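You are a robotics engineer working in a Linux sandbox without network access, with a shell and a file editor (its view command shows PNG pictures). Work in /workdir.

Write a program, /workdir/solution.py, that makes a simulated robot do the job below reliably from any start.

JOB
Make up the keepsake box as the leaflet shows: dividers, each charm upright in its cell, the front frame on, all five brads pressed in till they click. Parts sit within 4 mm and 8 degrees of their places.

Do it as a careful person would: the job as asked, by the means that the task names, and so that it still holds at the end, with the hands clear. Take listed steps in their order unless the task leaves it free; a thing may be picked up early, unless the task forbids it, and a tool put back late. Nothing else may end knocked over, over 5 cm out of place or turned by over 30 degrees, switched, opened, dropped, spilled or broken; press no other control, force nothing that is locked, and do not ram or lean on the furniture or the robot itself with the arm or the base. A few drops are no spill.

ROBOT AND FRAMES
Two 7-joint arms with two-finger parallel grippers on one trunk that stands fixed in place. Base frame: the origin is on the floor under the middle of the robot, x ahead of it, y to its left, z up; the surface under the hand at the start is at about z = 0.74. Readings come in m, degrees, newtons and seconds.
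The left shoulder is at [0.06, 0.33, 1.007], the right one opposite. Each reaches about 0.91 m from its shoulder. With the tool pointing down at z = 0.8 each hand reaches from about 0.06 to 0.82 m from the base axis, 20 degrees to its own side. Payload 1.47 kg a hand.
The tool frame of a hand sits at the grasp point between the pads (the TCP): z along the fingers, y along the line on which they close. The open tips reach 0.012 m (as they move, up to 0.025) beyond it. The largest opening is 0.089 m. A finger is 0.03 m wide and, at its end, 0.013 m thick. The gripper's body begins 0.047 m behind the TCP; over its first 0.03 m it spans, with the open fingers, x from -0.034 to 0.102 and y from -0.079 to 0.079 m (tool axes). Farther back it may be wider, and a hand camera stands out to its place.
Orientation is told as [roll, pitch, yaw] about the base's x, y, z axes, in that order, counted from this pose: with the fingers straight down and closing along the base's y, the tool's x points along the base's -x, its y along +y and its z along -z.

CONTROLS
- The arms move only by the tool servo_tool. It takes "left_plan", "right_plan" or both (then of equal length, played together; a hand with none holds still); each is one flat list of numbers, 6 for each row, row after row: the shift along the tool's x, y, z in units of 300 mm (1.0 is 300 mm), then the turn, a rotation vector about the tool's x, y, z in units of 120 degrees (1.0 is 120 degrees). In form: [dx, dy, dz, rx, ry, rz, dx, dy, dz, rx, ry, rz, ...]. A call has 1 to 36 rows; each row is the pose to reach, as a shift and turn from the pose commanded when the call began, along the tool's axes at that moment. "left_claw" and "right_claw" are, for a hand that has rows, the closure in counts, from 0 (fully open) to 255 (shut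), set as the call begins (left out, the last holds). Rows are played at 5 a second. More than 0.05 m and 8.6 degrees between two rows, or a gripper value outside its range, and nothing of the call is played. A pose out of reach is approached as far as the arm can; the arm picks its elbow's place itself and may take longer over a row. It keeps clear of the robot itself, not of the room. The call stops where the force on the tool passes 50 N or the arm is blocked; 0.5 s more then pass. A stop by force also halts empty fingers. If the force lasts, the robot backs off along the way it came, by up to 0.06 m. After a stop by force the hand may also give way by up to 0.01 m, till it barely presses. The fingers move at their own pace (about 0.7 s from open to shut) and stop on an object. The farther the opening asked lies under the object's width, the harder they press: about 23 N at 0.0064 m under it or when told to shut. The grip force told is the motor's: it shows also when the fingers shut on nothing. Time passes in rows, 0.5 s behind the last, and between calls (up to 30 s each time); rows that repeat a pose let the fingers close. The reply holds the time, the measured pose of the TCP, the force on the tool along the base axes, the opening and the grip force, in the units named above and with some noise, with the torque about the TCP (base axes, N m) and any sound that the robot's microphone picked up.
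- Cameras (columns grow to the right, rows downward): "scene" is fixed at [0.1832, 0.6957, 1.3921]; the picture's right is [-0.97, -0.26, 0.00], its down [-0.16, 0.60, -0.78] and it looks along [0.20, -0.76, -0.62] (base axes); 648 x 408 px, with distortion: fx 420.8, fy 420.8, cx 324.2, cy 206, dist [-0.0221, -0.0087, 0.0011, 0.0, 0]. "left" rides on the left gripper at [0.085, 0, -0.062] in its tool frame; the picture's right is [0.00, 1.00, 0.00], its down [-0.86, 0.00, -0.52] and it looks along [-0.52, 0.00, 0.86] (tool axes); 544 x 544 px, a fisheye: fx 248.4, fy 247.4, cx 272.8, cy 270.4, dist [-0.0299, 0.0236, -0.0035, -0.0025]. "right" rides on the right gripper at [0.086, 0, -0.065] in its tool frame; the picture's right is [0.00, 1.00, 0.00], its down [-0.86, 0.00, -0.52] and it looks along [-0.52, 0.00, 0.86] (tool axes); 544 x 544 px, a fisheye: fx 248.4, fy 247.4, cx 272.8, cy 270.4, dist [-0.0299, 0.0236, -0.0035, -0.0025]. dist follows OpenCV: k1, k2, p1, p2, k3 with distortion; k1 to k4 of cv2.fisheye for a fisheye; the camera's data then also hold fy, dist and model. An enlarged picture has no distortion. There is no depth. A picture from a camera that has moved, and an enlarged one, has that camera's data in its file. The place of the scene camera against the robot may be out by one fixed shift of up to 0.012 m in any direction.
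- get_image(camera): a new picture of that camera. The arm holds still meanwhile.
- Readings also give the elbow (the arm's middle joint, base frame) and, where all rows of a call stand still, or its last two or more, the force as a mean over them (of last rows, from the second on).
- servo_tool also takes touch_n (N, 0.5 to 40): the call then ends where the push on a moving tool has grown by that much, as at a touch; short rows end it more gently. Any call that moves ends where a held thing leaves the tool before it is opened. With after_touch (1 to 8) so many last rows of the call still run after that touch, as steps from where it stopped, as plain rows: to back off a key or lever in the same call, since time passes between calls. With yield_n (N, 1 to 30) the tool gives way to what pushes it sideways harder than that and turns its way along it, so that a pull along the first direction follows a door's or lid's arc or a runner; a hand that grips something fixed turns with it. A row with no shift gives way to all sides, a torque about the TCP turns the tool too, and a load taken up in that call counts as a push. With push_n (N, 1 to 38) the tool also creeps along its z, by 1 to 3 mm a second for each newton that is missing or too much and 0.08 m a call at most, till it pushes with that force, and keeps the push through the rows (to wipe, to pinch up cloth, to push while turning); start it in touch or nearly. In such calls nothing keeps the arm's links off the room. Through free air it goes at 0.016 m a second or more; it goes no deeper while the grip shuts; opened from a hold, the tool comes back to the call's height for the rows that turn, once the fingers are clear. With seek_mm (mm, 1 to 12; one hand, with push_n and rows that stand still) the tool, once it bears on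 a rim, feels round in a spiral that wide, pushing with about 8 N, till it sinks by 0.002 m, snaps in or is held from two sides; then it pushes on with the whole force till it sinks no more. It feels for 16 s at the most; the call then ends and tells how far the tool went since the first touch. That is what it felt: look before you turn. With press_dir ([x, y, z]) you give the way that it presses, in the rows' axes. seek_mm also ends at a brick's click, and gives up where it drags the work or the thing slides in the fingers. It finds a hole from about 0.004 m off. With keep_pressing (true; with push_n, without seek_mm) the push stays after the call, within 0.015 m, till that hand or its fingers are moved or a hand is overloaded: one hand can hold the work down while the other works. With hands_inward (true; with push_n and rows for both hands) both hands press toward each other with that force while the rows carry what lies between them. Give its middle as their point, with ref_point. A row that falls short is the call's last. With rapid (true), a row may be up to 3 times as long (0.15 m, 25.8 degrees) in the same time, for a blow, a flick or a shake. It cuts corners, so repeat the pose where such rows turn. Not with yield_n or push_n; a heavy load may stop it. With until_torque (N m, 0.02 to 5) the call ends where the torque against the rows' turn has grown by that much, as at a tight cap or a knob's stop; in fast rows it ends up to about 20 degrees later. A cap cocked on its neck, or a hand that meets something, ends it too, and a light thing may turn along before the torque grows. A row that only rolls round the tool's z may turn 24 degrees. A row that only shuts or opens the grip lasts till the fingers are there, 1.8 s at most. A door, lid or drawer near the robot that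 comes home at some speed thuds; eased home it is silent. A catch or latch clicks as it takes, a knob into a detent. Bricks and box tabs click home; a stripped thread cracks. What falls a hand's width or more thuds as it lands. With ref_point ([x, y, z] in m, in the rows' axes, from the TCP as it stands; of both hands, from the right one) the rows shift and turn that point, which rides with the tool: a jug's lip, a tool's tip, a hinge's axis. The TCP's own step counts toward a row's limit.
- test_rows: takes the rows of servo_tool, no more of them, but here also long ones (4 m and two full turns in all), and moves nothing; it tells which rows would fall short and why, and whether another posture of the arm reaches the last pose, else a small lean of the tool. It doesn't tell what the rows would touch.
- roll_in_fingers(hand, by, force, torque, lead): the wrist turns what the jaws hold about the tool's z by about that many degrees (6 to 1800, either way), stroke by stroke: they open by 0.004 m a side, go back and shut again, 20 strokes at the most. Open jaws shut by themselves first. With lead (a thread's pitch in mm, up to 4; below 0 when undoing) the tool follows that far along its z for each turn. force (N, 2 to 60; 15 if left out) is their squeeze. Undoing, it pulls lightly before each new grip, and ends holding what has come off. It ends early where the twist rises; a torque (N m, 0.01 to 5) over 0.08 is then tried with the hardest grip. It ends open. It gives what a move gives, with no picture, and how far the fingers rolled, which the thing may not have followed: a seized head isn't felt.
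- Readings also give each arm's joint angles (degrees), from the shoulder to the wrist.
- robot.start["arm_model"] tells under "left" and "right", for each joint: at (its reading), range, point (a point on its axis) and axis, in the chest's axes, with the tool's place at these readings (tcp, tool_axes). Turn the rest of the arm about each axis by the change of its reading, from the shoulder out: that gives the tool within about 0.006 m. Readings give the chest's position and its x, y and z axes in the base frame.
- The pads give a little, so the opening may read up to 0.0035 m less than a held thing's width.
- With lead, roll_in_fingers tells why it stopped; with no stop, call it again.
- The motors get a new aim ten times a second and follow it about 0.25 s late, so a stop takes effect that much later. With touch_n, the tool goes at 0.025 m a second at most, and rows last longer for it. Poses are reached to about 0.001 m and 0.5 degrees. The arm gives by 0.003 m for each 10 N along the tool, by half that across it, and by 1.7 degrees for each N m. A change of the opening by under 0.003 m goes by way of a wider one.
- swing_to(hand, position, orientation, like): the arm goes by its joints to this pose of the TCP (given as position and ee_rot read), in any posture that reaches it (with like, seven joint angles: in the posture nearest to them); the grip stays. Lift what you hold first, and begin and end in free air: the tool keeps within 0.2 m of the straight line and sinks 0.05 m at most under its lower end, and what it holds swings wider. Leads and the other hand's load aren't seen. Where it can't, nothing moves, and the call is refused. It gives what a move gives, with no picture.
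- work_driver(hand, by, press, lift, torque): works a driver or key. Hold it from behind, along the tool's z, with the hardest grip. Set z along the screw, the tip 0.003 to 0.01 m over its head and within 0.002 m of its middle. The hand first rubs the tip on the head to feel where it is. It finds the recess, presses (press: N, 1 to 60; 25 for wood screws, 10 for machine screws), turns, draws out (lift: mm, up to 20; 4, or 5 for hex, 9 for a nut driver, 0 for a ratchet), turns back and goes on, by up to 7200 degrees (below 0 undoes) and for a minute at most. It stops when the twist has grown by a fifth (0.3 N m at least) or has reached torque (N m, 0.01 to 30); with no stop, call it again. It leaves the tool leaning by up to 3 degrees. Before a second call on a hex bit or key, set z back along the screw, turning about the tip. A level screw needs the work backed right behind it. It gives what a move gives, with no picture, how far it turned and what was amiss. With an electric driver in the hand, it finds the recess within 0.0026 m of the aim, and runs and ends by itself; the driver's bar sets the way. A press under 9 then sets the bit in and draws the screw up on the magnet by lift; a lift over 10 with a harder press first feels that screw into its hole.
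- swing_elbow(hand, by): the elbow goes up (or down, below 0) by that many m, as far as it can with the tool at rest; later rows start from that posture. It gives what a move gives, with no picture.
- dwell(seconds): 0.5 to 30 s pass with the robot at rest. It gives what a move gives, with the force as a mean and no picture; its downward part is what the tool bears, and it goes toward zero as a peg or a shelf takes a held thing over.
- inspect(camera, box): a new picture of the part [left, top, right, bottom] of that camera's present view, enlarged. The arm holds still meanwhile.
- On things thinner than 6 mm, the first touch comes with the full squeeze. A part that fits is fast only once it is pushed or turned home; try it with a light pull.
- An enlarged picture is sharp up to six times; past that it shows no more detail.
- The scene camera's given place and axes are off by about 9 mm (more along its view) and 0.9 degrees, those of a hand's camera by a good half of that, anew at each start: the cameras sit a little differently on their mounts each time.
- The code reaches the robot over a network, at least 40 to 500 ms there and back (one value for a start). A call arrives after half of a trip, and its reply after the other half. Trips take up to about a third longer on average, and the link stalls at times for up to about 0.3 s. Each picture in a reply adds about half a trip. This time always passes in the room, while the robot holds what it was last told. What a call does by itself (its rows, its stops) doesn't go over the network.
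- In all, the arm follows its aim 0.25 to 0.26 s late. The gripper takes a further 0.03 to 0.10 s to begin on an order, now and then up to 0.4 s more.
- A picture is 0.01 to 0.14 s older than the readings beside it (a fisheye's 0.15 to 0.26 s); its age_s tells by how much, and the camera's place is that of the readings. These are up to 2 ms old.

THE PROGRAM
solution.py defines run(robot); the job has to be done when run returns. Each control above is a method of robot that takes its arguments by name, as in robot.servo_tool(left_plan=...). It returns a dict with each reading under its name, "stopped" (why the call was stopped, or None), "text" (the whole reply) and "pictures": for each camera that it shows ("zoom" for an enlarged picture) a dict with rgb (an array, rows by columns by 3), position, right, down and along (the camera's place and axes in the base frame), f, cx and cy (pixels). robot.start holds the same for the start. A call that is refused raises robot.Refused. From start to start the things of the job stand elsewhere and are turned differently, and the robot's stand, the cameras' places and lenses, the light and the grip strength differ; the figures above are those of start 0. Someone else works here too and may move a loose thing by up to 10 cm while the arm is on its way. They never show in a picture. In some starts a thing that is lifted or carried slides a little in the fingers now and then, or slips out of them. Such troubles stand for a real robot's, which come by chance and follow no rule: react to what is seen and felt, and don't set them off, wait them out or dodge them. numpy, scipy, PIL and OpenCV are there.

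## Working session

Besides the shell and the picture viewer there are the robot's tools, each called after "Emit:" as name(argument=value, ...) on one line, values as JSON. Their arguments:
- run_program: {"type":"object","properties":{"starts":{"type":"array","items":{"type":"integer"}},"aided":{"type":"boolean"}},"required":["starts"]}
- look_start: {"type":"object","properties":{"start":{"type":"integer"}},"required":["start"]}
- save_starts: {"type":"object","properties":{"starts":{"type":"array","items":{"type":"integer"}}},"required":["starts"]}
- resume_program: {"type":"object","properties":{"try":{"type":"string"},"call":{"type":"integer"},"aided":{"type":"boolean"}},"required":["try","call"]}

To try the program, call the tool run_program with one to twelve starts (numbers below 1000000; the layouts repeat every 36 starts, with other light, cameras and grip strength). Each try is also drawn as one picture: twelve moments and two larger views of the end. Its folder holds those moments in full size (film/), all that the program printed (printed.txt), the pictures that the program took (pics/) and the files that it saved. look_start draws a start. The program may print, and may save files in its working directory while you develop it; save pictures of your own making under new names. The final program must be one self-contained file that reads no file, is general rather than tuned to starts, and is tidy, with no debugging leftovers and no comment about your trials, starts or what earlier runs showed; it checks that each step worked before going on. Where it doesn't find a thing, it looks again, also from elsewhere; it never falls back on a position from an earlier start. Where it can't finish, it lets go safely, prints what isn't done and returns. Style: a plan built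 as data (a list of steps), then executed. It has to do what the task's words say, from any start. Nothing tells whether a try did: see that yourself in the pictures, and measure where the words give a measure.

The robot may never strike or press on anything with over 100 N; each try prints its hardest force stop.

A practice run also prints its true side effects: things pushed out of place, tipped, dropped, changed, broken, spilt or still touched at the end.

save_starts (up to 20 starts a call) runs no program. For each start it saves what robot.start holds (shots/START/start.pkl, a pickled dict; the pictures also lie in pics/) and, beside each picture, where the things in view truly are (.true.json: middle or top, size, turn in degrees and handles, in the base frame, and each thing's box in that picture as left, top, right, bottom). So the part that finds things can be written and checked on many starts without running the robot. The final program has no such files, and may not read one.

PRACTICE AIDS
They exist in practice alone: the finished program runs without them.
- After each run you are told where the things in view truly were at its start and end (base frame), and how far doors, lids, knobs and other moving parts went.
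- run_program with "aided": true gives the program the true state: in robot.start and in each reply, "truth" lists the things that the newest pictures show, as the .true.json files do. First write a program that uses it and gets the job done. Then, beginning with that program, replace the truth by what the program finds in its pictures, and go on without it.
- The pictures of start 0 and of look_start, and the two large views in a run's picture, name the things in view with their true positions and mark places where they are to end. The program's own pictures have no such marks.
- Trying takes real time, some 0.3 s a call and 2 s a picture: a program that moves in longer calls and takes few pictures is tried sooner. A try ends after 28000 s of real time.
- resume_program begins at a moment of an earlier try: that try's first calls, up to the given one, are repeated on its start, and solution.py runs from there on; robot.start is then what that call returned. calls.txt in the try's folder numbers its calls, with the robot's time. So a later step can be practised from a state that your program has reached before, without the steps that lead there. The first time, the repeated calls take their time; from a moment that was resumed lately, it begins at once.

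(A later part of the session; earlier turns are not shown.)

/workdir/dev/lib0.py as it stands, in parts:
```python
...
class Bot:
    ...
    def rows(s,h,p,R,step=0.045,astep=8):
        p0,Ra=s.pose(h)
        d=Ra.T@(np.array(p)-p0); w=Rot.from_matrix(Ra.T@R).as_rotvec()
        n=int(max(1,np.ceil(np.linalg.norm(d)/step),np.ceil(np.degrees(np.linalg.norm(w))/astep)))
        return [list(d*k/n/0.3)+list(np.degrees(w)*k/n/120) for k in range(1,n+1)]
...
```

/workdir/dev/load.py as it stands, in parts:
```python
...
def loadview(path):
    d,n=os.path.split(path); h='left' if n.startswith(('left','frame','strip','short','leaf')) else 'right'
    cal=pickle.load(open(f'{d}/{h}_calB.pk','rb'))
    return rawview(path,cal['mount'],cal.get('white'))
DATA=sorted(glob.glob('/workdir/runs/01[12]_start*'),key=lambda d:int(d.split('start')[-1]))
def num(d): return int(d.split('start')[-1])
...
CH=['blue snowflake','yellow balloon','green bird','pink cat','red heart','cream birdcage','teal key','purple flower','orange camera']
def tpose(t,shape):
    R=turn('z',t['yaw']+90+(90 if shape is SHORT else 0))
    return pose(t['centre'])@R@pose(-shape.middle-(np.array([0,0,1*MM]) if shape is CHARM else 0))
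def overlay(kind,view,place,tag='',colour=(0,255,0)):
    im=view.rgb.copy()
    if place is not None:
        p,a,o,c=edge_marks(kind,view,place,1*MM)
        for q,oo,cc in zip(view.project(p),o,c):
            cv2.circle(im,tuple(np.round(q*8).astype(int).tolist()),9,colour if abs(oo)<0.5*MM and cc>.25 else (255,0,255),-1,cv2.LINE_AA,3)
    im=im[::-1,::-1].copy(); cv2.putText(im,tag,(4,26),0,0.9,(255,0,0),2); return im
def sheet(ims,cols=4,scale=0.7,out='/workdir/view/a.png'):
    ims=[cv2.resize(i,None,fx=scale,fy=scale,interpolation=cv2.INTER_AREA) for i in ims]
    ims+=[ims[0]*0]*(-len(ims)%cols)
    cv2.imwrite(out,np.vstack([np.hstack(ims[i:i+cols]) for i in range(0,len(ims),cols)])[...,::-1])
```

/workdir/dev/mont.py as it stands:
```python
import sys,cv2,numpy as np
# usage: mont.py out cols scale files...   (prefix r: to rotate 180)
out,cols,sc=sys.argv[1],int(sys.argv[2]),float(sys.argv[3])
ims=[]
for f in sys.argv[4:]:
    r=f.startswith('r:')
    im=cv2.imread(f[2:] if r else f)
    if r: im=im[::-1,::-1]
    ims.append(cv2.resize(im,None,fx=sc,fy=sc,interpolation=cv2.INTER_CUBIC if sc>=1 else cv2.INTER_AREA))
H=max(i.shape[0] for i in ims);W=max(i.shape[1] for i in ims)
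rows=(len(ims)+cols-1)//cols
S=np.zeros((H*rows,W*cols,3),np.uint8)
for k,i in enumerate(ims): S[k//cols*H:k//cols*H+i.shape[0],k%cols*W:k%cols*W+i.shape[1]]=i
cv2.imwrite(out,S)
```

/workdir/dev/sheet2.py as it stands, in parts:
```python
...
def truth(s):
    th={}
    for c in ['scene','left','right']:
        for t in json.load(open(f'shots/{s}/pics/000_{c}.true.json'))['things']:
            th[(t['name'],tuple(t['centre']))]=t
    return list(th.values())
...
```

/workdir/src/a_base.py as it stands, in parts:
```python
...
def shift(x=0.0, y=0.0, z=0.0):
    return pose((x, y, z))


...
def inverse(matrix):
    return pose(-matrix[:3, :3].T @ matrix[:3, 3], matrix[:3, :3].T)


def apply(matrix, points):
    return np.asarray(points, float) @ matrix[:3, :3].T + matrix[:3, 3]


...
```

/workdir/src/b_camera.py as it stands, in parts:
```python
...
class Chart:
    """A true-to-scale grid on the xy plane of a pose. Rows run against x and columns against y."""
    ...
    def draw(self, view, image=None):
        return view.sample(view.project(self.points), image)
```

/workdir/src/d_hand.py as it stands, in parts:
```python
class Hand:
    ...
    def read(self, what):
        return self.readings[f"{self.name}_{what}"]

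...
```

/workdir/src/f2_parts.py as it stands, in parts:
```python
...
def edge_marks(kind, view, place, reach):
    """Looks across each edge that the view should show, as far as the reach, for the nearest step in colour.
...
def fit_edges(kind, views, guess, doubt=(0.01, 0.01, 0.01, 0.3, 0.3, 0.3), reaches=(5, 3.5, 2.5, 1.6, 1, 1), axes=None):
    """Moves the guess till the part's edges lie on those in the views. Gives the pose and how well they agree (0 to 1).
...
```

```bash
cd /workdir; ls dev; cat dev/load.py dev/t_charm.py dev/data1.py dev/recal.py; ls runs/012_start1 | head -100
```

```text
build.sh
c0.npy
c0r.npy
c0z.npy
cal1.py
cal2.py
data1.py
ex1.py
ex2.py
ex3.py
ex4.py
ex5.py
ex6.py
ex7.py
exh.py
k1.py
lib0.py
load.py
mont.py
o1.py
o2.py
o3.py
o4.py
o5.py
o6.py
pk.py
pv.py
recal.py
sheet.py
sheet2.py
stats.py
t_box.py
t_charm.py
t_plan.py
import os; os.environ['OMP_NUM_THREADS']='1'
import glob,pickle,time,sys,json
exec(compile(''.join(open(f).read() for f in sorted(glob.glob('/workdir/src/[a-y]*_*.py'))),'ALL','exec'))
sys.path.insert(0,'/workdir/dev')
from sheet2 import truth,org
np.set_printoptions(precision=4,suppress=True,linewidth=170)
class Fake: pass
def rawview(path,mount=None,white=None):
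    d=pickle.load(open(path,'rb')); p=d['picture']
    if mount is None: mount=inverse(d['tool'])@pose(p['position'],Rotation.from_matrix(np.array([p['right'],p['down'],p['along']]).T).as_matrix())@d['mount']
    v=View(p,d['tool'],mount,np.full(3,200.) if white is None else white,[b.moved(d['tool']) for b in hand_blocks(d['opening'])]); v.meta=d
    return v
def loadview(path):
    d,n=os.path.split(path); h='left' if n.startswith(('left','frame','strip','short','leaf')) else 'right'
    cal=pickle.load(open(f'{d}/{h}_calB.pk','rb'))
    return rawview(path,cal['mount'],cal.get('white'))
DATA=sorted(glob.glob('/workdir/runs/01[12]_start*'),key=lambda d:int(d.split('start')[-1]))
def num(d): return int(d.split('start')[-1])
def truebox(s): o=org(truth(s)); return shift(0.438+o[0],0.005+o[1],0.749)
CH=['blue snowflake','yellow balloon','green bird','pink cat','red heart','cream birdcage','teal key','purple flower','orange camera']
def tpose(t,shape):
    R=turn('z',t['yaw']+90+(90 if shape is SHORT else 0))
    return pose(t['centre'])@R@pose(-shape.middle-(np.array([0,0,1*MM]) if shape is CHARM else 0))
def overlay(kind,view,place,tag='',colour=(0,255,0)):
    im=view.rgb.copy()
    if place is not None:
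        p,a,o,c=edge_marks(kind,view,place,1*MM)
        for q,oo,cc in zip(view.project(p),o,c):
            cv2.circle(im,tuple(np.round(q*8).astype(int).tolist()),9,colour if abs(oo)<0.5*MM and cc>.25 else (255,0,255),-1,cv2.LINE_AA,3)
    im=im[::-1,::-1].copy(); cv2.putText(im,tag,(4,26),0,0.9,(255,0,0),2); return im
def sheet(ims,cols=4,scale=0.7,out='/workdir/view/a.png'):
    ims=[cv2.resize(i,None,fx=scale,fy=scale,interpolation=cv2.INTER_AREA) for i in ims]
    ims+=[ims[0]*0]*(-len(ims)%cols)
    cv2.imwrite(out,np.vstack([np.hstack(ims[i:i+cols]) for i in range(0,len(ims),cols)])[...,::-1])
exec(open('/workdir/dev/load.py').read())
rng=np.random.default_rng(0); rows=[]; bad=[]; t0=time.time(); NV=int(sys.argv[1])
for d in DATA[::int(sys.argv[2])]:
    s=num(d)
    for t in truth(s):
        if 'mount' not in t['name']: continue
        n=t['name'].split()[0]; kind=CHARMS[[c.split()[0] for c in CH].index(n)]
        if not os.path.exists(f'{d}/{n}_1.pkl'): continue
        vs=[loadview(f'{d}/{n}_{k}.pkl') for k in range(NV)]
        P,q=locate(kind,vs,np.array(t['centre'])+rng.normal(0,.004,3),0.02,0.745)
        e=(apply(P,[0,0,.013])-t['centre'])*1000; dy=(heading(P)-t['yaw']-90+90)%180-90; dt=lean(P)-t['tilt']
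        rows.append([*e,dy,dt,q,t['tilt']])
        if q<0.6 or (t['tilt']==0 and np.abs(e).max()>1.3) or abs(dy)>3 or abs(dt)>3:
            print(s,n,np.round(rows[-1],2)); bad+=[overlay(kind,v,P,f'{s} {q:.2f}') for v in vs]
rows=np.array(rows); f=rows[rows[:,6]==0]; print(len(rows),'median',np.median(f,0),'\nstd',f.std(0),'q pct',np.percentile(rows[:,5],[1,10,50]),'%.2fs each'%((time.time()-t0)/len(rows)))
if bad: sheet(bad[:12])
import pickle,json,glob
def save(v,name,**k):
    pickle.dump(dict(picture=v.picture,tool=v.tool,mount=inverse(v.given)@v.pose,opening=0.0888,**k),open(name+'.pkl','wb'))
def run(robot):
    np.set_printoptions(precision=4,suppress=True,linewidth=150)
    rd=dict(robot.start); hands=[Hand(robot,n,rd) for n in ('left','right')]; L,R=hands
    T={}
    def note():
        for t in rd.get('truth',[]): T[(t['name'],tuple(t['centre']))]=t
    note()
    box,_=spot_box(L._view(robot.start['pictures']['left']),0.749)
    furn=furniture(shift(*box[:3,3]))+[block((-230,120),(-450,400),(0,35)).moved(shift(*box[:3,3]))]
    park={'left':pose((0.32,0.58,1.05))@turn('z',90)@TOOL_DOWN,'right':pose((0.32,-0.55,1.05))@turn('z',90)@TOOL_DOWN}
    def go(h,point,dist,earlier=(),leaning=False):
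        c,t=viewpoint(h,point,dist,furn,earlier,leaning)
        if not np.isfinite(c): print('no viewpoint',point); return None
        travel(h,t,furn); h.play([h.aim]); return t
    travel(R,park['right'],furn)
    for h in hands:
        sight=[];tools=[]
        for k,dist in enumerate((0.29,0.24,0.24,0.26)):
            tools.append(go(h,apply(box,[0,0,BOX_TOP]),dist,tools,k>0))
            if k==0:
                v=h.look(); save(v,f'{h.name}_calw'); box,sc=spot_box(v,0.749)
            v=h.look_closely(apply(box,BOX_HOLES*[1.25,1.25,1])); save(v,f'{h.name}_cal{k}')
            opts=[box@turn('z',a) for a in ((0,90,180,270) if k==0 else (0,))]
            fs=[spot_holes(v,b,BOX_HOLES,2.3*MM,0.02) for b in opts]
            i=int(np.argmax([len(f) for f in fs])); box=opts[i]; sight.append((v,fs[i]))
            box,h.mount,mis=fit_holes(sight,box,BOX_HOLES,[.02,.02,.01,.005,.005,.2],True)
            print(h.name,k,'slant %.0f'%slant(tools[-1]),[len(f) for f in fs],box[:3,3],'%.2f'%heading(box),h.mount[:3,3]*1000,'mis %.2f'%(mis*1000),rd['time'])
        pickle.dump(dict(box=box,mount=h.mount),open(f'{h.name}_cal.pk','wb'))
        pts=[(-0.1,0.24),(-0.13,0.0)] if h is L else [(-0.1,-0.3),(0.12,-0.28)]
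        for k,p in enumerate(pts):
            if go(h,apply(box,[*p,0]),0.3) is not None: save(h.look(),f'{h.name}_survey{k}'); note()
        if h is L:
            todo=[('frame',apply(box,[0.005,0.243,0.01]),0.26,0.13)]+[(f'strip{k}',apply(box,[-0.15,0.241+y,0.02]),0.17,0.055) for k,y in enumerate((-0.085,0,0.085))]
            todo+=[('short',np.array(t['centre']),0.2,0.085) for t in T.values() if t['name']=='short divider'][:1]
        else:
            todo=[('long',np.array(t['centre']),0.2,0.095) for t in T.values() if t['name']=='long divider'][:1]
            todo+=[(t['name'].split()[0],np.array(t['centre']),0.18,0.042) for t in T.values() if 'mount' in t['name']]
        for nm,p,dist,rad in todo:
            tools=[]
            for k in range(2):
                try: t=go(h,p,dist,tools)
                except Trouble as e: print('trouble',nm,e); continue
                if t is None: continue
                tools.append(t)
                save(h.look_closely(p+rad*np.array([[1,0,0],[-1,0,0],[0,1,0],[0,-1,0],[.7,.7,0],[.7,-.7,0],[-.7,.7,0],[-.7,-.7,0]])),f'{nm}_{k}',point=p,truth=rd.get('truth')); note()
        if h is L:
            lf=apply(box,[0.21,0.03,0.11]); 
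            t=pose(lf-np.array([0.25,0,-0.2]))@turn('y',-15)@TOOL_DOWN
            try:
                travel(h,t,furn); h.play([h.aim]); save(h.look(),'leafw')
                save(h.look_closely(apply(box,[[0.15,-0.18,0],[0.15,0.05,0],[0.19,-0.18,0.08],[0.19,0.05,0.08]])),'leaf')
            except Trouble as e: print('trouble leaf',e)
            travel(L,park['left'],furn)
    pickle.dump(list(T.values()),open('truth.pk','wb')); print('time',rd['time'])
exec(open('/workdir/dev/load.py').read())
for d in DATA:
  s=num(d); out=[]
  for h in ('left','right'):
    box=truebox(s); sight=[]
    m=rawview(f'{d}/{h}_cal0.pkl').mount
    for k in range(4):
        v=rawview(f'{d}/{h}_cal{k}.pkl',m); sight.append((v,spot_holes(v,box,BOX_HOLES,2.3*MM,0.02)))
    box,m,mis=fit_holes(sight,box,BOX_HOLES,[.02,.02,.01,.002,.002,.2],True)
    w=rawview(f'{d}/{h}_calw.pkl',m)
    def med(v,pts):
        pts=np.array(pts); ok=v.shows(pts); return np.median(v.sample(v.project(pts[ok])[None])[0],axis=0)
    rim=apply(box,[(x,y,BOX_TOP) for x in np.linspace(-.07,.07,20) for y in (-.094,.094)]+[(x,y,BOX_TOP) for y in np.linspace(-.08,.08,20) for x in (-.082,.082)])
    mat=apply(box,[(x,y,0) for x in np.linspace(-.2,.1,20) for y in np.linspace(-.35,.35,30)])
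    tab=apply(box,[(x,y,-.009) for x in np.linspace(-.2,.1,20) for y in (-.5,-.45,.42,.45,.5)])
    R,M,Tb=[med(w,p) for p in (rim,mat,tab)]
    pickle.dump(dict(box=box,mount=m,white=R/[0.85,0.81,0.73]),open(f'{d}/{h}_calB.pk','wb'))
    e=inverse(truebox(s))@box
    print(s,h[0],np.round(e[:3,3]*1000,1),'%.2f mis %.2f'%(heading(e),mis*1000),'table',Tb,'mat/t',np.round(M/Tb,2),'rim/t',np.round(R/Tb,2),'rim/mat',np.round(R/M,2))
blue_0.pkl
blue_1.pkl
calls.txt
cream_0.pkl
cream_1.pkl
film
film.png
frame_0.pkl
frame_1.pkl
green_0.pkl
green_1.pkl
leaf.pkl
leafw.pkl
left_cal.pk
left_cal0.pkl
left_cal1.pkl
left_cal2.pkl
left_cal3.pkl
left_calB.pk
left_calw.pkl
left_survey0.pkl
left_survey1.pkl
long_0.pkl
long_1.pkl
orange_0.pkl
orange_1.pkl
pics
pink_0.pkl
pink_1.pkl
printed.txt
purple_0.pkl
purple_1.pkl
red_0.pkl
red_1.pkl
right_cal.pk
right_cal0.pkl
right_cal1.pkl
right_cal2.pkl
right_cal3.pkl
right_calB.pk
right_calw.pkl
right_survey0.pkl
right_survey1.pkl
short_0.pkl
short_1.pkl
solution.py
strip0_0.pkl
strip0_1.pkl
strip1_0.pkl
strip1_1.pkl
strip2_0.pkl
strip2_1.pkl
teal_0.pkl
teal_1.pkl
truth.pk
yellow_0.pkl
yellow_1.pkl
```

View /workdir/start0/pics/000_scene.png

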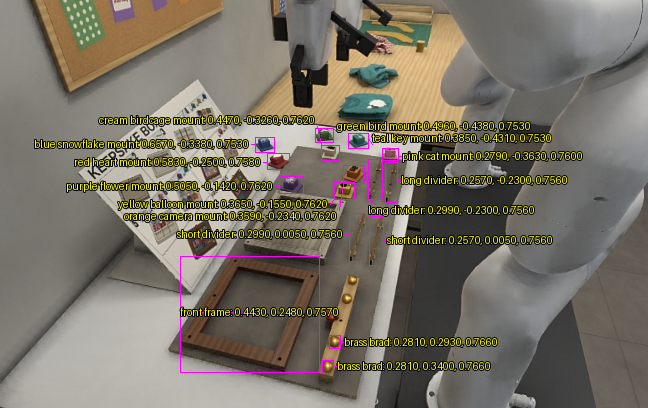

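```bash
cd /workdir; cat dev/pv.py; python3 dev/pv.py 3 0.9 runs/012_start1/{blue,yellow,cream,red,teal,orange}_0.pkl
```

```text
import sys,pickle,cv2,subprocess
# pv.py cols scale files(.pkl)...
fs=[]
for k,n in enumerate(sys.argv[3:]):
    d=pickle.load(open(n,'rb')); im=d.get('picture',d)['rgb'][::-1,::-1,::-1].copy()
    cv2.putText(im,'/'.join(n.split('/')[-2:])[4:-4],(4,24),0,0.8,(0,0,255),2)
    cv2.imwrite(f'view/t{k}.png',im); fs.append(f'view/t{k}.png')
subprocess.run(['python3','dev/mont.py','view/a.png',sys.argv[1],sys.argv[2],*fs])
```

View /workdir/view/a.png

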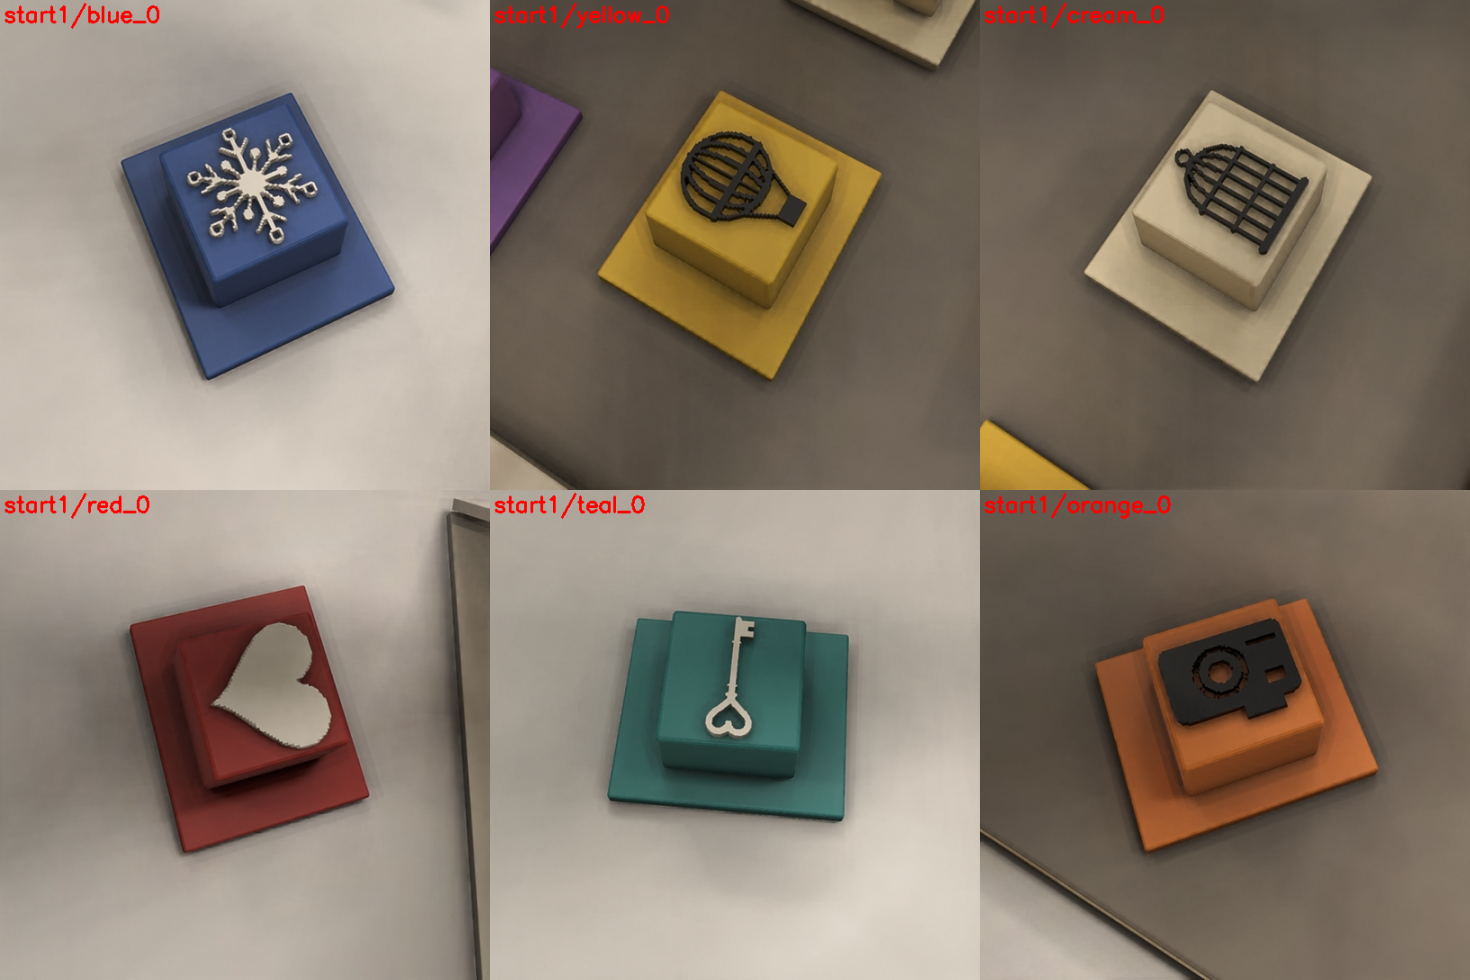

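```bash
cd /workdir; cat > dev/t_dim.py <<'EOF'
exec(open('/workdir/dev/load.py').read())
items=[]
for d in DATA[::2]:
    s=num(d)
    for t in truth(s):
        if 'mount' not in t['name'] or t['tilt']!=0: continue
        n=t['name'].split()[0]; kind=CHARMS[[c.split()[0] for c in CH].index(n)]
        if not os.path.exists(f'{d}/{n}_1.pkl') or n=='cream': continue
        vs=[loadview(f'{d}/{n}_{k}.pkl') for k in range(2)]
        P=tpose(t,CHARM); P[2,3]=0.749 if t['centre'][2]>0.758 else 0.740
        P,q=fit_edges(kind,vs,P,(.01,.01,.0003,.001,.001,.3),(2.5,1.6,1,1))
        items.append((kind,vs,P))
print(len(items))
R={}
for kind,vs,P in items:
    for v in vs:
        p,a,o,c=edge_marks(kind,v,P,1.6*MM); l=apply(inverse(P),p)*1000; al=a@P[:3,:3]
        for q,aa,oo,cc in zip(l,al,o,c):
            z=round(q[2]); 
            key=(z if z in(0,3,24) else 'v%d'%(z>3),'stem' if max(abs(q[0]),abs(q[1]))<15 else 'plate', 'x' if abs(abs(q[0])-(21 if max(abs(q[0]),abs(q[1]))>15 else 14))<.01 else 'y', int(np.sign(round(aa[2]*3))))
            R.setdefault(key,[]).append((oo*1000,cc,aa[2]))
for k in sorted(R,key=str):
    r=np.array(R[k]); g=r[r[:,1]>.25]
    if len(g)>20: print(k,len(r),len(g),np.percentile(g[:,0],[15,50,85]).round(2),'az %.2f'%g[:,2].mean(),'clear %.2f'%r[:,1].mean())
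ims=[]
for kind,vs,P in items[::7][:6]: ims.append(overlay(kind,vs[1],P))
sheet(ims,3,0.9)
EOF
python3 dev/t_dim.py
```

```text
51
('v0', 'plate', 'x', 0) 146 143 [-0.65 -0.29 -0.12] az 0.00 clear 0.97
('v1', 'stem', 'x', 0) 1711 1653 [-0.63 -0.25  0.01] az -0.00 clear 0.52
(0, 'plate', 'x', -1) 2058 2051 [-0.55 -0.33 -0.11] az -0.22 clear 0.99
(0, 'plate', 'x', 0) 1553 1548 [-0.36 -0.17 -0.03] az -0.07 clear 0.99
(0, 'plate', 'y', -1) 1296 1290 [-0.4  -0.24 -0.11] az -0.21 clear 0.99
(0, 'plate', 'y', 0) 1476 1467 [-0.43 -0.22 -0.02] az -0.09 clear 0.99
(24, 'stem', 'x', -1) 1392 1391 [-0.23  0.03  0.24] az -0.27 clear 0.89
(24, 'stem', 'x', 0) 786 770 [-0.21 -0.02  0.16] az 0.02 clear 0.59
(24, 'stem', 'x', 1) 2160 2128 [-0.52 -0.26  0.39] az 0.36 clear 0.92
(24, 'stem', 'y', -1) 1320 1309 [-0.17  0.03  0.26] az -0.27 clear 0.90
(24, 'stem', 'y', 0) 877 851 [-0.25 -0.04  0.15] az 0.02 clear 0.62
(24, 'stem', 'y', 1) 2136 2107 [-0.44 -0.14  0.94] az 0.36 clear 0.67
(3, 'plate', 'x', -1) 2142 1534 [-0.6  -0.29 -0.06] az -0.22 clear 0.71
(3, 'plate', 'x', 0) 1250 1240 [-0.27 -0.06  0.08] az 0.07 clear 0.97
(3, 'plate', 'x', 1) 2336 2325 [-0.2  -0.05  0.12] az 0.32 clear 0.98
(3, 'plate', 'y', -1) 1296 844 [-0.65 -0.21 -0.05] az -0.22 clear 0.66
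(3, 'plate', 'y', 0) 1548 1352 [-0.45 -0.12  0.03] az 0.04 clear 0.85
(3, 'plate', 'y', 1) 3266 3262 [-0.18  0.    0.17] az 0.35 clear 0.99
```

View /workdir/view/a.png

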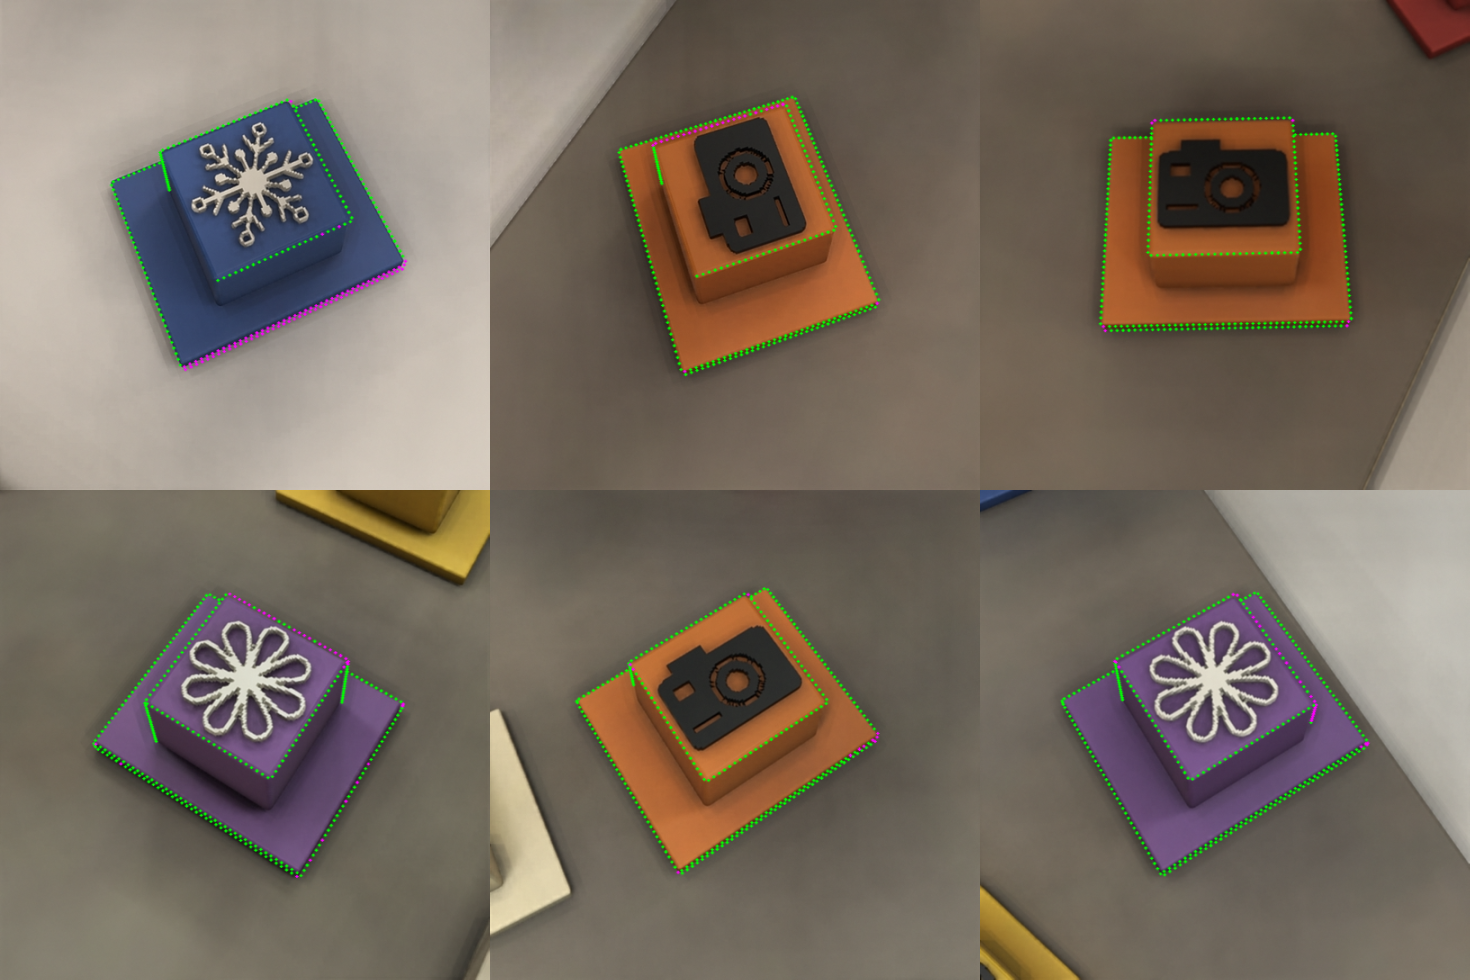

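```bash
cd /workdir; ls runs/01[12]_start*/leaf.pkl | wc -l; python3 dev/pv.py 4 0.75 $(ls runs/01[12]_start*/leaf.pkl | head -12)
```

```text
13
```

View /workdir/view/a.png

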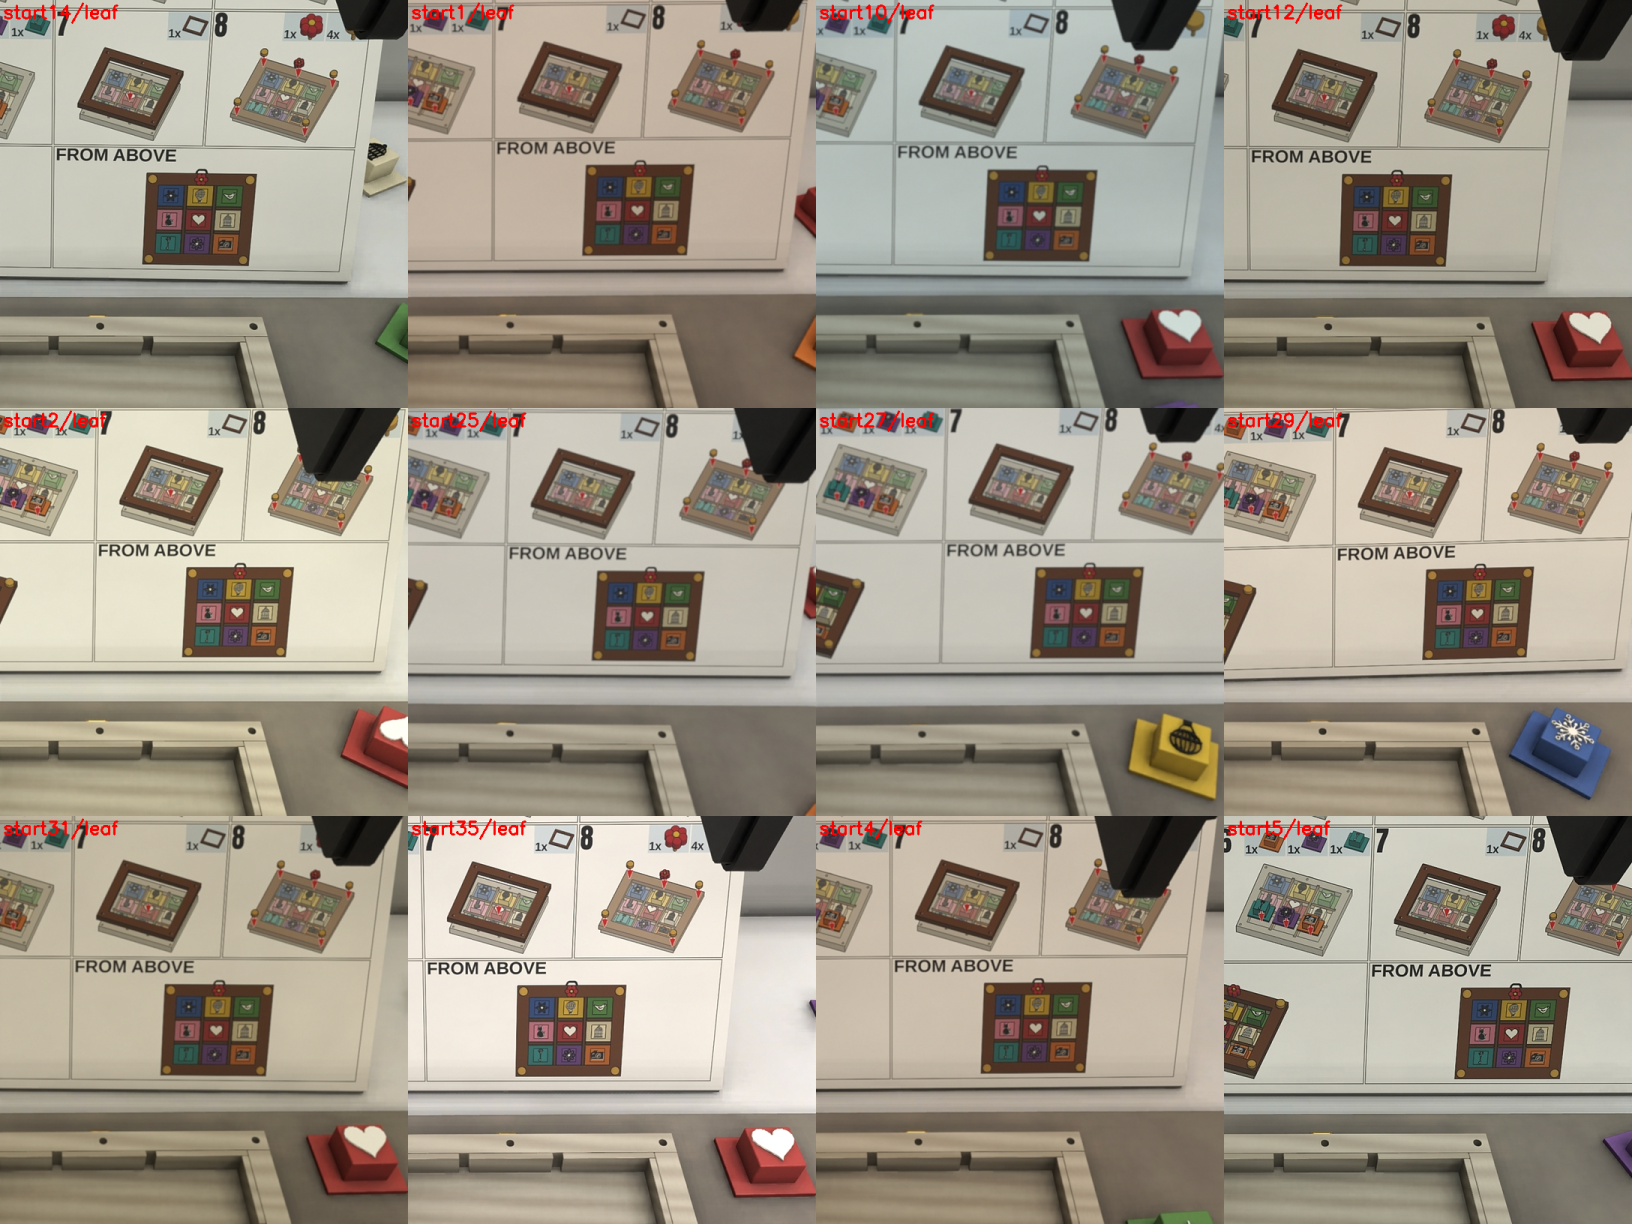

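```bash
cd /workdir; ls runs/00*_start*/ | grep -i leaf | head; cat > dev/t_icon.py <<'EOF'
exec(open('/workdir/dev/load.py').read())
acc={}
for d in DATA[::2]:
    s=num(d)
    for t in truth(s):
        if 'mount' not in t['name'] or t['tilt']!=0: continue
        n=t['name'].split()[0]; i=[c.split()[0] for c in CH].index(n); kind=CHARMS[i]
        if not os.path.exists(f'{d}/{n}_1.pkl'): continue
        vs=[loadview(f'{d}/{n}_{k}.pkl') for k in range(2)]
        P=tpose(t,CHARM); P[2,3]=0.749 if t['centre'][2]>0.758 else 0.740
        P,q=fit_edges(kind,vs,P,(.01,.01,.0003,.001,.001,.3),(2.5,1.6,1,1))
        for v in vs:
            ch=Chart(P@shift(z=25.5*MM),14*MM,0.125*MM)
            acc.setdefault(i,[]).append(ch.draw(v)/v.white*200)
ims=[np.clip(np.mean(acc[i],0),0,255).astype(np.uint8) for i in range(9)]
pickle.dump(ims,open('/workdir/dev/icons.pk','wb'))
a=np.vstack([np.hstack(ims[i:i+3]) for i in (0,3,6)])
l=pickle.load(open('/workdir/runs/012_start29/leaf.pkl','rb'))['picture']['rgb'][::-1,::-1]
l=cv2.resize(l[190:350,255:415],(675,675),interpolation=cv2.INTER_CUBIC)
cv2.imwrite('/workdir/view/a.png',np.hstack([a,l])[...,::-1])
EOF
python3 dev/t_icon.py
```

```text
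leaf.pkl
leafz.pkl
leaf.pkl
leaf.pkl
leaf.pkl
```

View /workdir/view/a.png

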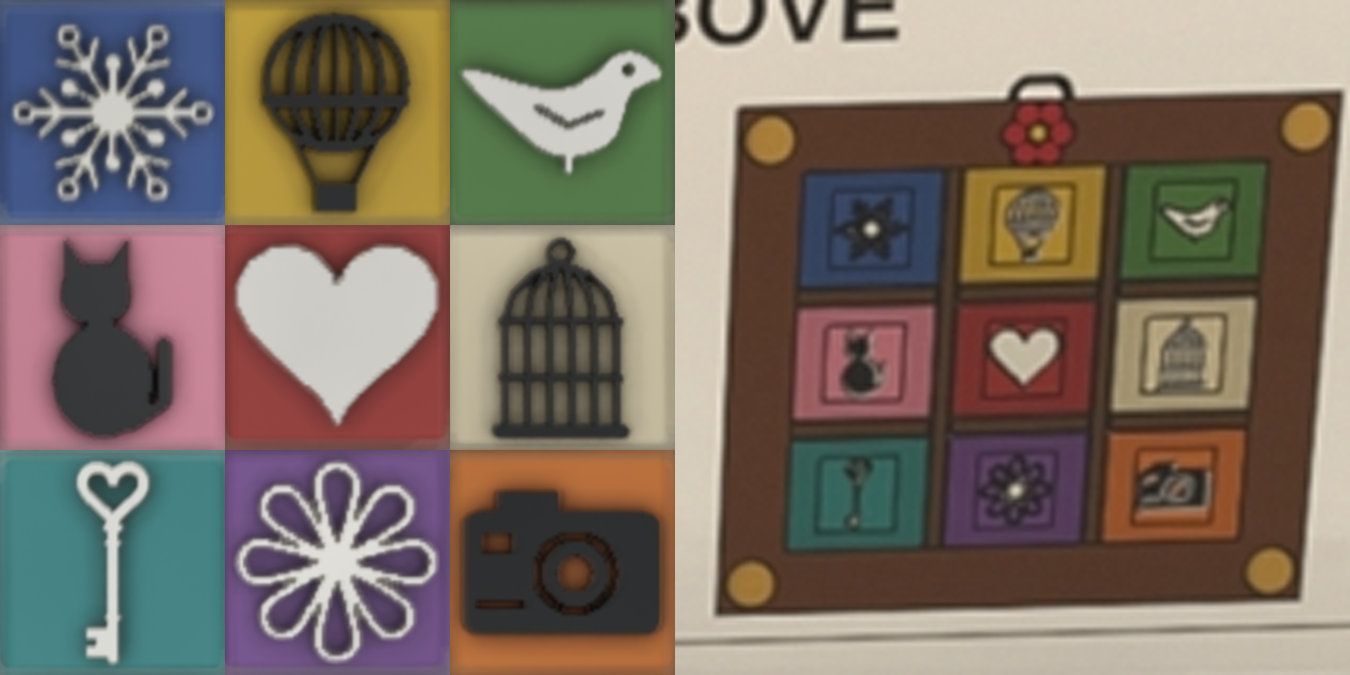

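```bash
cd /workdir; cat > dev/t_icon2.py <<'EOF'
exec(open('/workdir/dev/load.py').read())
ims=pickle.load(open('/workdir/dev/icons.pk','rb')); out=[]
for im in ims:
    g=im.astype(float).mean(-1); bg=np.median(np.r_[g[12:30,8:16].ravel(),g[195:212,8:16].ravel(),g[12:20,208:216].ravel()])
    d=g-bg; c=np.percentile(d,99.5) if abs(np.percentile(d,99.5))>abs(np.percentile(d,.5)) else np.percentile(d,.5)
    m=(d/c>0.5).astype(np.float32)[4:-5,4:-5]
    m=cv2.resize(m,(12,12),interpolation=cv2.INTER_AREA); print(round(c),end=' ')
    out.append([''.join(' .+#'[int(round(v*3))] for v in r) for r in m])
print()
for r in range(12): print('|'+'|'.join(o[r] for o in out)+'|')
Y={}
for s in range(36):
    for t in truth(s):
        if 'mount' in t['name']: Y.setdefault(t['name'],[]).append(int((t['yaw']+90+180)%360-180))
for k in Y: print(k,sorted(Y[k]))
EOF
python3 dev/t_icon2.py
```

```text
111 -107 113 -120 115 -143 109 108 -94 
|            |    .++.    |            |            |            |     ..     |    ....    |     ..     |            |
|   .    .   |   +####+   |            |   +..#     | .##+  +##. |     #+     |    +..+    |     ...    |            |
|       ..   |  +######.  |         .  |   +###     |.####++####.|    +##+    |    ...+    |  ........  |  +###      |
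|    +...    |  +#######  | .      ++#.|   ####     |+##########+|   #####+   |     ++     |  . .... .  |.##########.|
|   . .. +   | .########  | ##+...###. |   +###     |.##########.|  .######   |     ..     | ... ++ ..  |+##########.|
|  . .##. .. |  ########  | .##+####+  |   .###     | ########## |  +######.  |     ..     |. ..+##+.. .|+##########.|
| ....##.... |  +######.  |   ##+++#.  |   +####+.  |  ########. |  .######.  |     ..     |. ..+##+.. .|+#####.+###.|
|   . .. +   |   +####.   |    +###+   |  .######.  |   ######.  |  .######.  |     ..     | ... ++ ... |+##########.|
|    +...    |   .+..#    |     .+.    |  .######.  |    +###    |  +######.  |     ..     |  . .... .  |+##########.|
|    .  .    |    +.+.    |            |  .######.  |     +#     |  .######.  |     ..     |  ........  |.##########.|
|   .    .   |    .##     |            |   +####.   |     ..     |  +######.  |    .#.     |     . .    |            |
|            |    .++     |            |    .++     |            |  +++++++.  |     .      |     ..     |            |
blue snowflake mount [-180, -156, -131, -118, -113, -103, -100, -99, -82, -80, -59, -37, -26, -18, -12, -8, -6, -5, -2, 11, 35, 43, 44, 51, 52, 52, 53, 86, 86, 98, 111, 112, 133, 144, 164, 178]
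yellow balloon mount [-175, -139, -103, -101, -69, -30, -29, -9, -6, -3, 0, 0, 0, 0, 0, 0, 0, 0, 0, 0, 0, 0, 0, 0, 35, 62, 86, 90, 98, 99, 99, 150, 156, 174, 177, 179]
green bird mount [-177, -142, -119, -105, -98, -91, -65, -54, -48, -43, -31, -18, -12, -11, -5, -4, -3, 1, 4, 4, 4, 4, 20, 24, 37, 70, 75, 78, 81, 92, 116, 116, 135, 135, 147, 165]
pink cat mount [-178, -174, -169, -165, -155, -133, -127, -119, -111, -88, -70, -39, -30, -30, -29, -17, -13, -3, -3, -3, -3, -3, 7, 13, 63, 65, 79, 100, 104, 109, 115, 139, 157, 161, 170, 177]
red heart mount [-163, -159, -158, -147, -116, -88, -88, -85, -81, -61, -55, -49, -36, -32, -27, -20, 1, 1, 1, 1, 1, 1, 1, 1, 1, 14, 22, 43, 57, 107, 113, 116, 144, 147, 155, 163]
cream birdcage mount [-178, -125, -120, -102, -102, -98, -97, -88, -67, -64, -62, -35, -2, -1, -1, -1, -1, -1, -1, -1, -1, 16, 21, 34, 79, 79, 81, 84, 90, 104, 119, 134, 147, 160, 176, 177]
teal key mount [-168, -141, -136, -124, -121, -96, -96, -76, -66, -65, -60, -53, -36, -25, -22, -5, 2, 2, 16, 24, 24, 49, 53, 55, 68, 83, 89, 101, 121, 128, 133, 138, 152, 157, 158, 162]
purple flower mount [-180, -173, -173, -163, -142, -136, -107, -100, -94, -85, -83, -77, -73, -64, -54, -22, -15, -3, -3, -3, -3, -3, -3, -3, 0, 2, 7, 8, 48, 74, 77, 94, 116, 123, 153, 169]
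orange camera mount [-166, -165, -159, -140, -131, -124, -103, -102, -58, -50, -49, -48, -6, -3, 3, 3, 3, 3, 13, 19, 31, 49, 87, 95, 96, 102, 113, 122, 131, 132, 135, 153, 162, 166, 175, 178]
```

```bash
cd /workdir; cat > dev/t_icon3.py <<'EOF'
exec(open('/workdir/dev/load.py').read())
ims=pickle.load(open('/workdir/dev/icons.pk','rb')); rows=[]
for i in (0,7):
    g=ims[i].astype(np.float32).mean(-1); r=g[::-1,::-1].copy()
    W=np.eye(2,3,dtype=np.float32); cc,W=cv2.findTransformECC(g,r,W,cv2.MOTION_TRANSLATION); print(cc,W[:,2]*0.125)
    r=cv2.warpAffine(r,W,g.shape[::-1],flags=cv2.INTER_LINEAR|cv2.WARP_INVERSE_MAP)
    rows.append(np.hstack([g,r,128+2*(g-r)]))
cv2.imwrite('/workdir/view/a.png',cv2.resize(np.clip(np.vstack(rows),0,255).astype(np.uint8),None,fx=2,fy=2,interpolation=cv2.INTER_CUBIC))
print(json.dumps([t for t in truth(0) if 'blue' in t['name'] or 'heart' in t['name'] or 'brad' in t['name']]))
EOF
python3 dev/t_icon3.py
```

```text
0.967495721533817 [-0.0932 -0.0673]
0.9678358158723381 [0.0295 0.0509]
[{"name": "blue snowflake mount", "centre": [0.657, -0.338, 0.753], "size": [0.05, 0.042, 0.026], "yaw": -46.0, "tilt": 0, "foot_top_z": [0.74, 0.766], "box": [273, 307, 305, 334]}, {"name": "red heart mount", "centre": [0.583, -0.25, 0.758], "size": [0.05, 0.042, 0.026], "yaw": 154.0, "tilt": 10, "foot_top_z": [0.74, 0.776], "box": [322, 275, 356, 305]}, {"name": "brass brad", "centre": [0.281, 0.34, 0.766], "size": [0.018, 0.018, 0.03], "yaw": -90.0, "tilt": 0, "foot_top_z": [0.751, 0.781]}, {"name": "brass brad", "centre": [0.281, 0.293, 0.766], "size": [0.018, 0.018, 0.03], "yaw": -90.0, "tilt": 0, "foot_top_z": [0.751, 0.781]}]
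```

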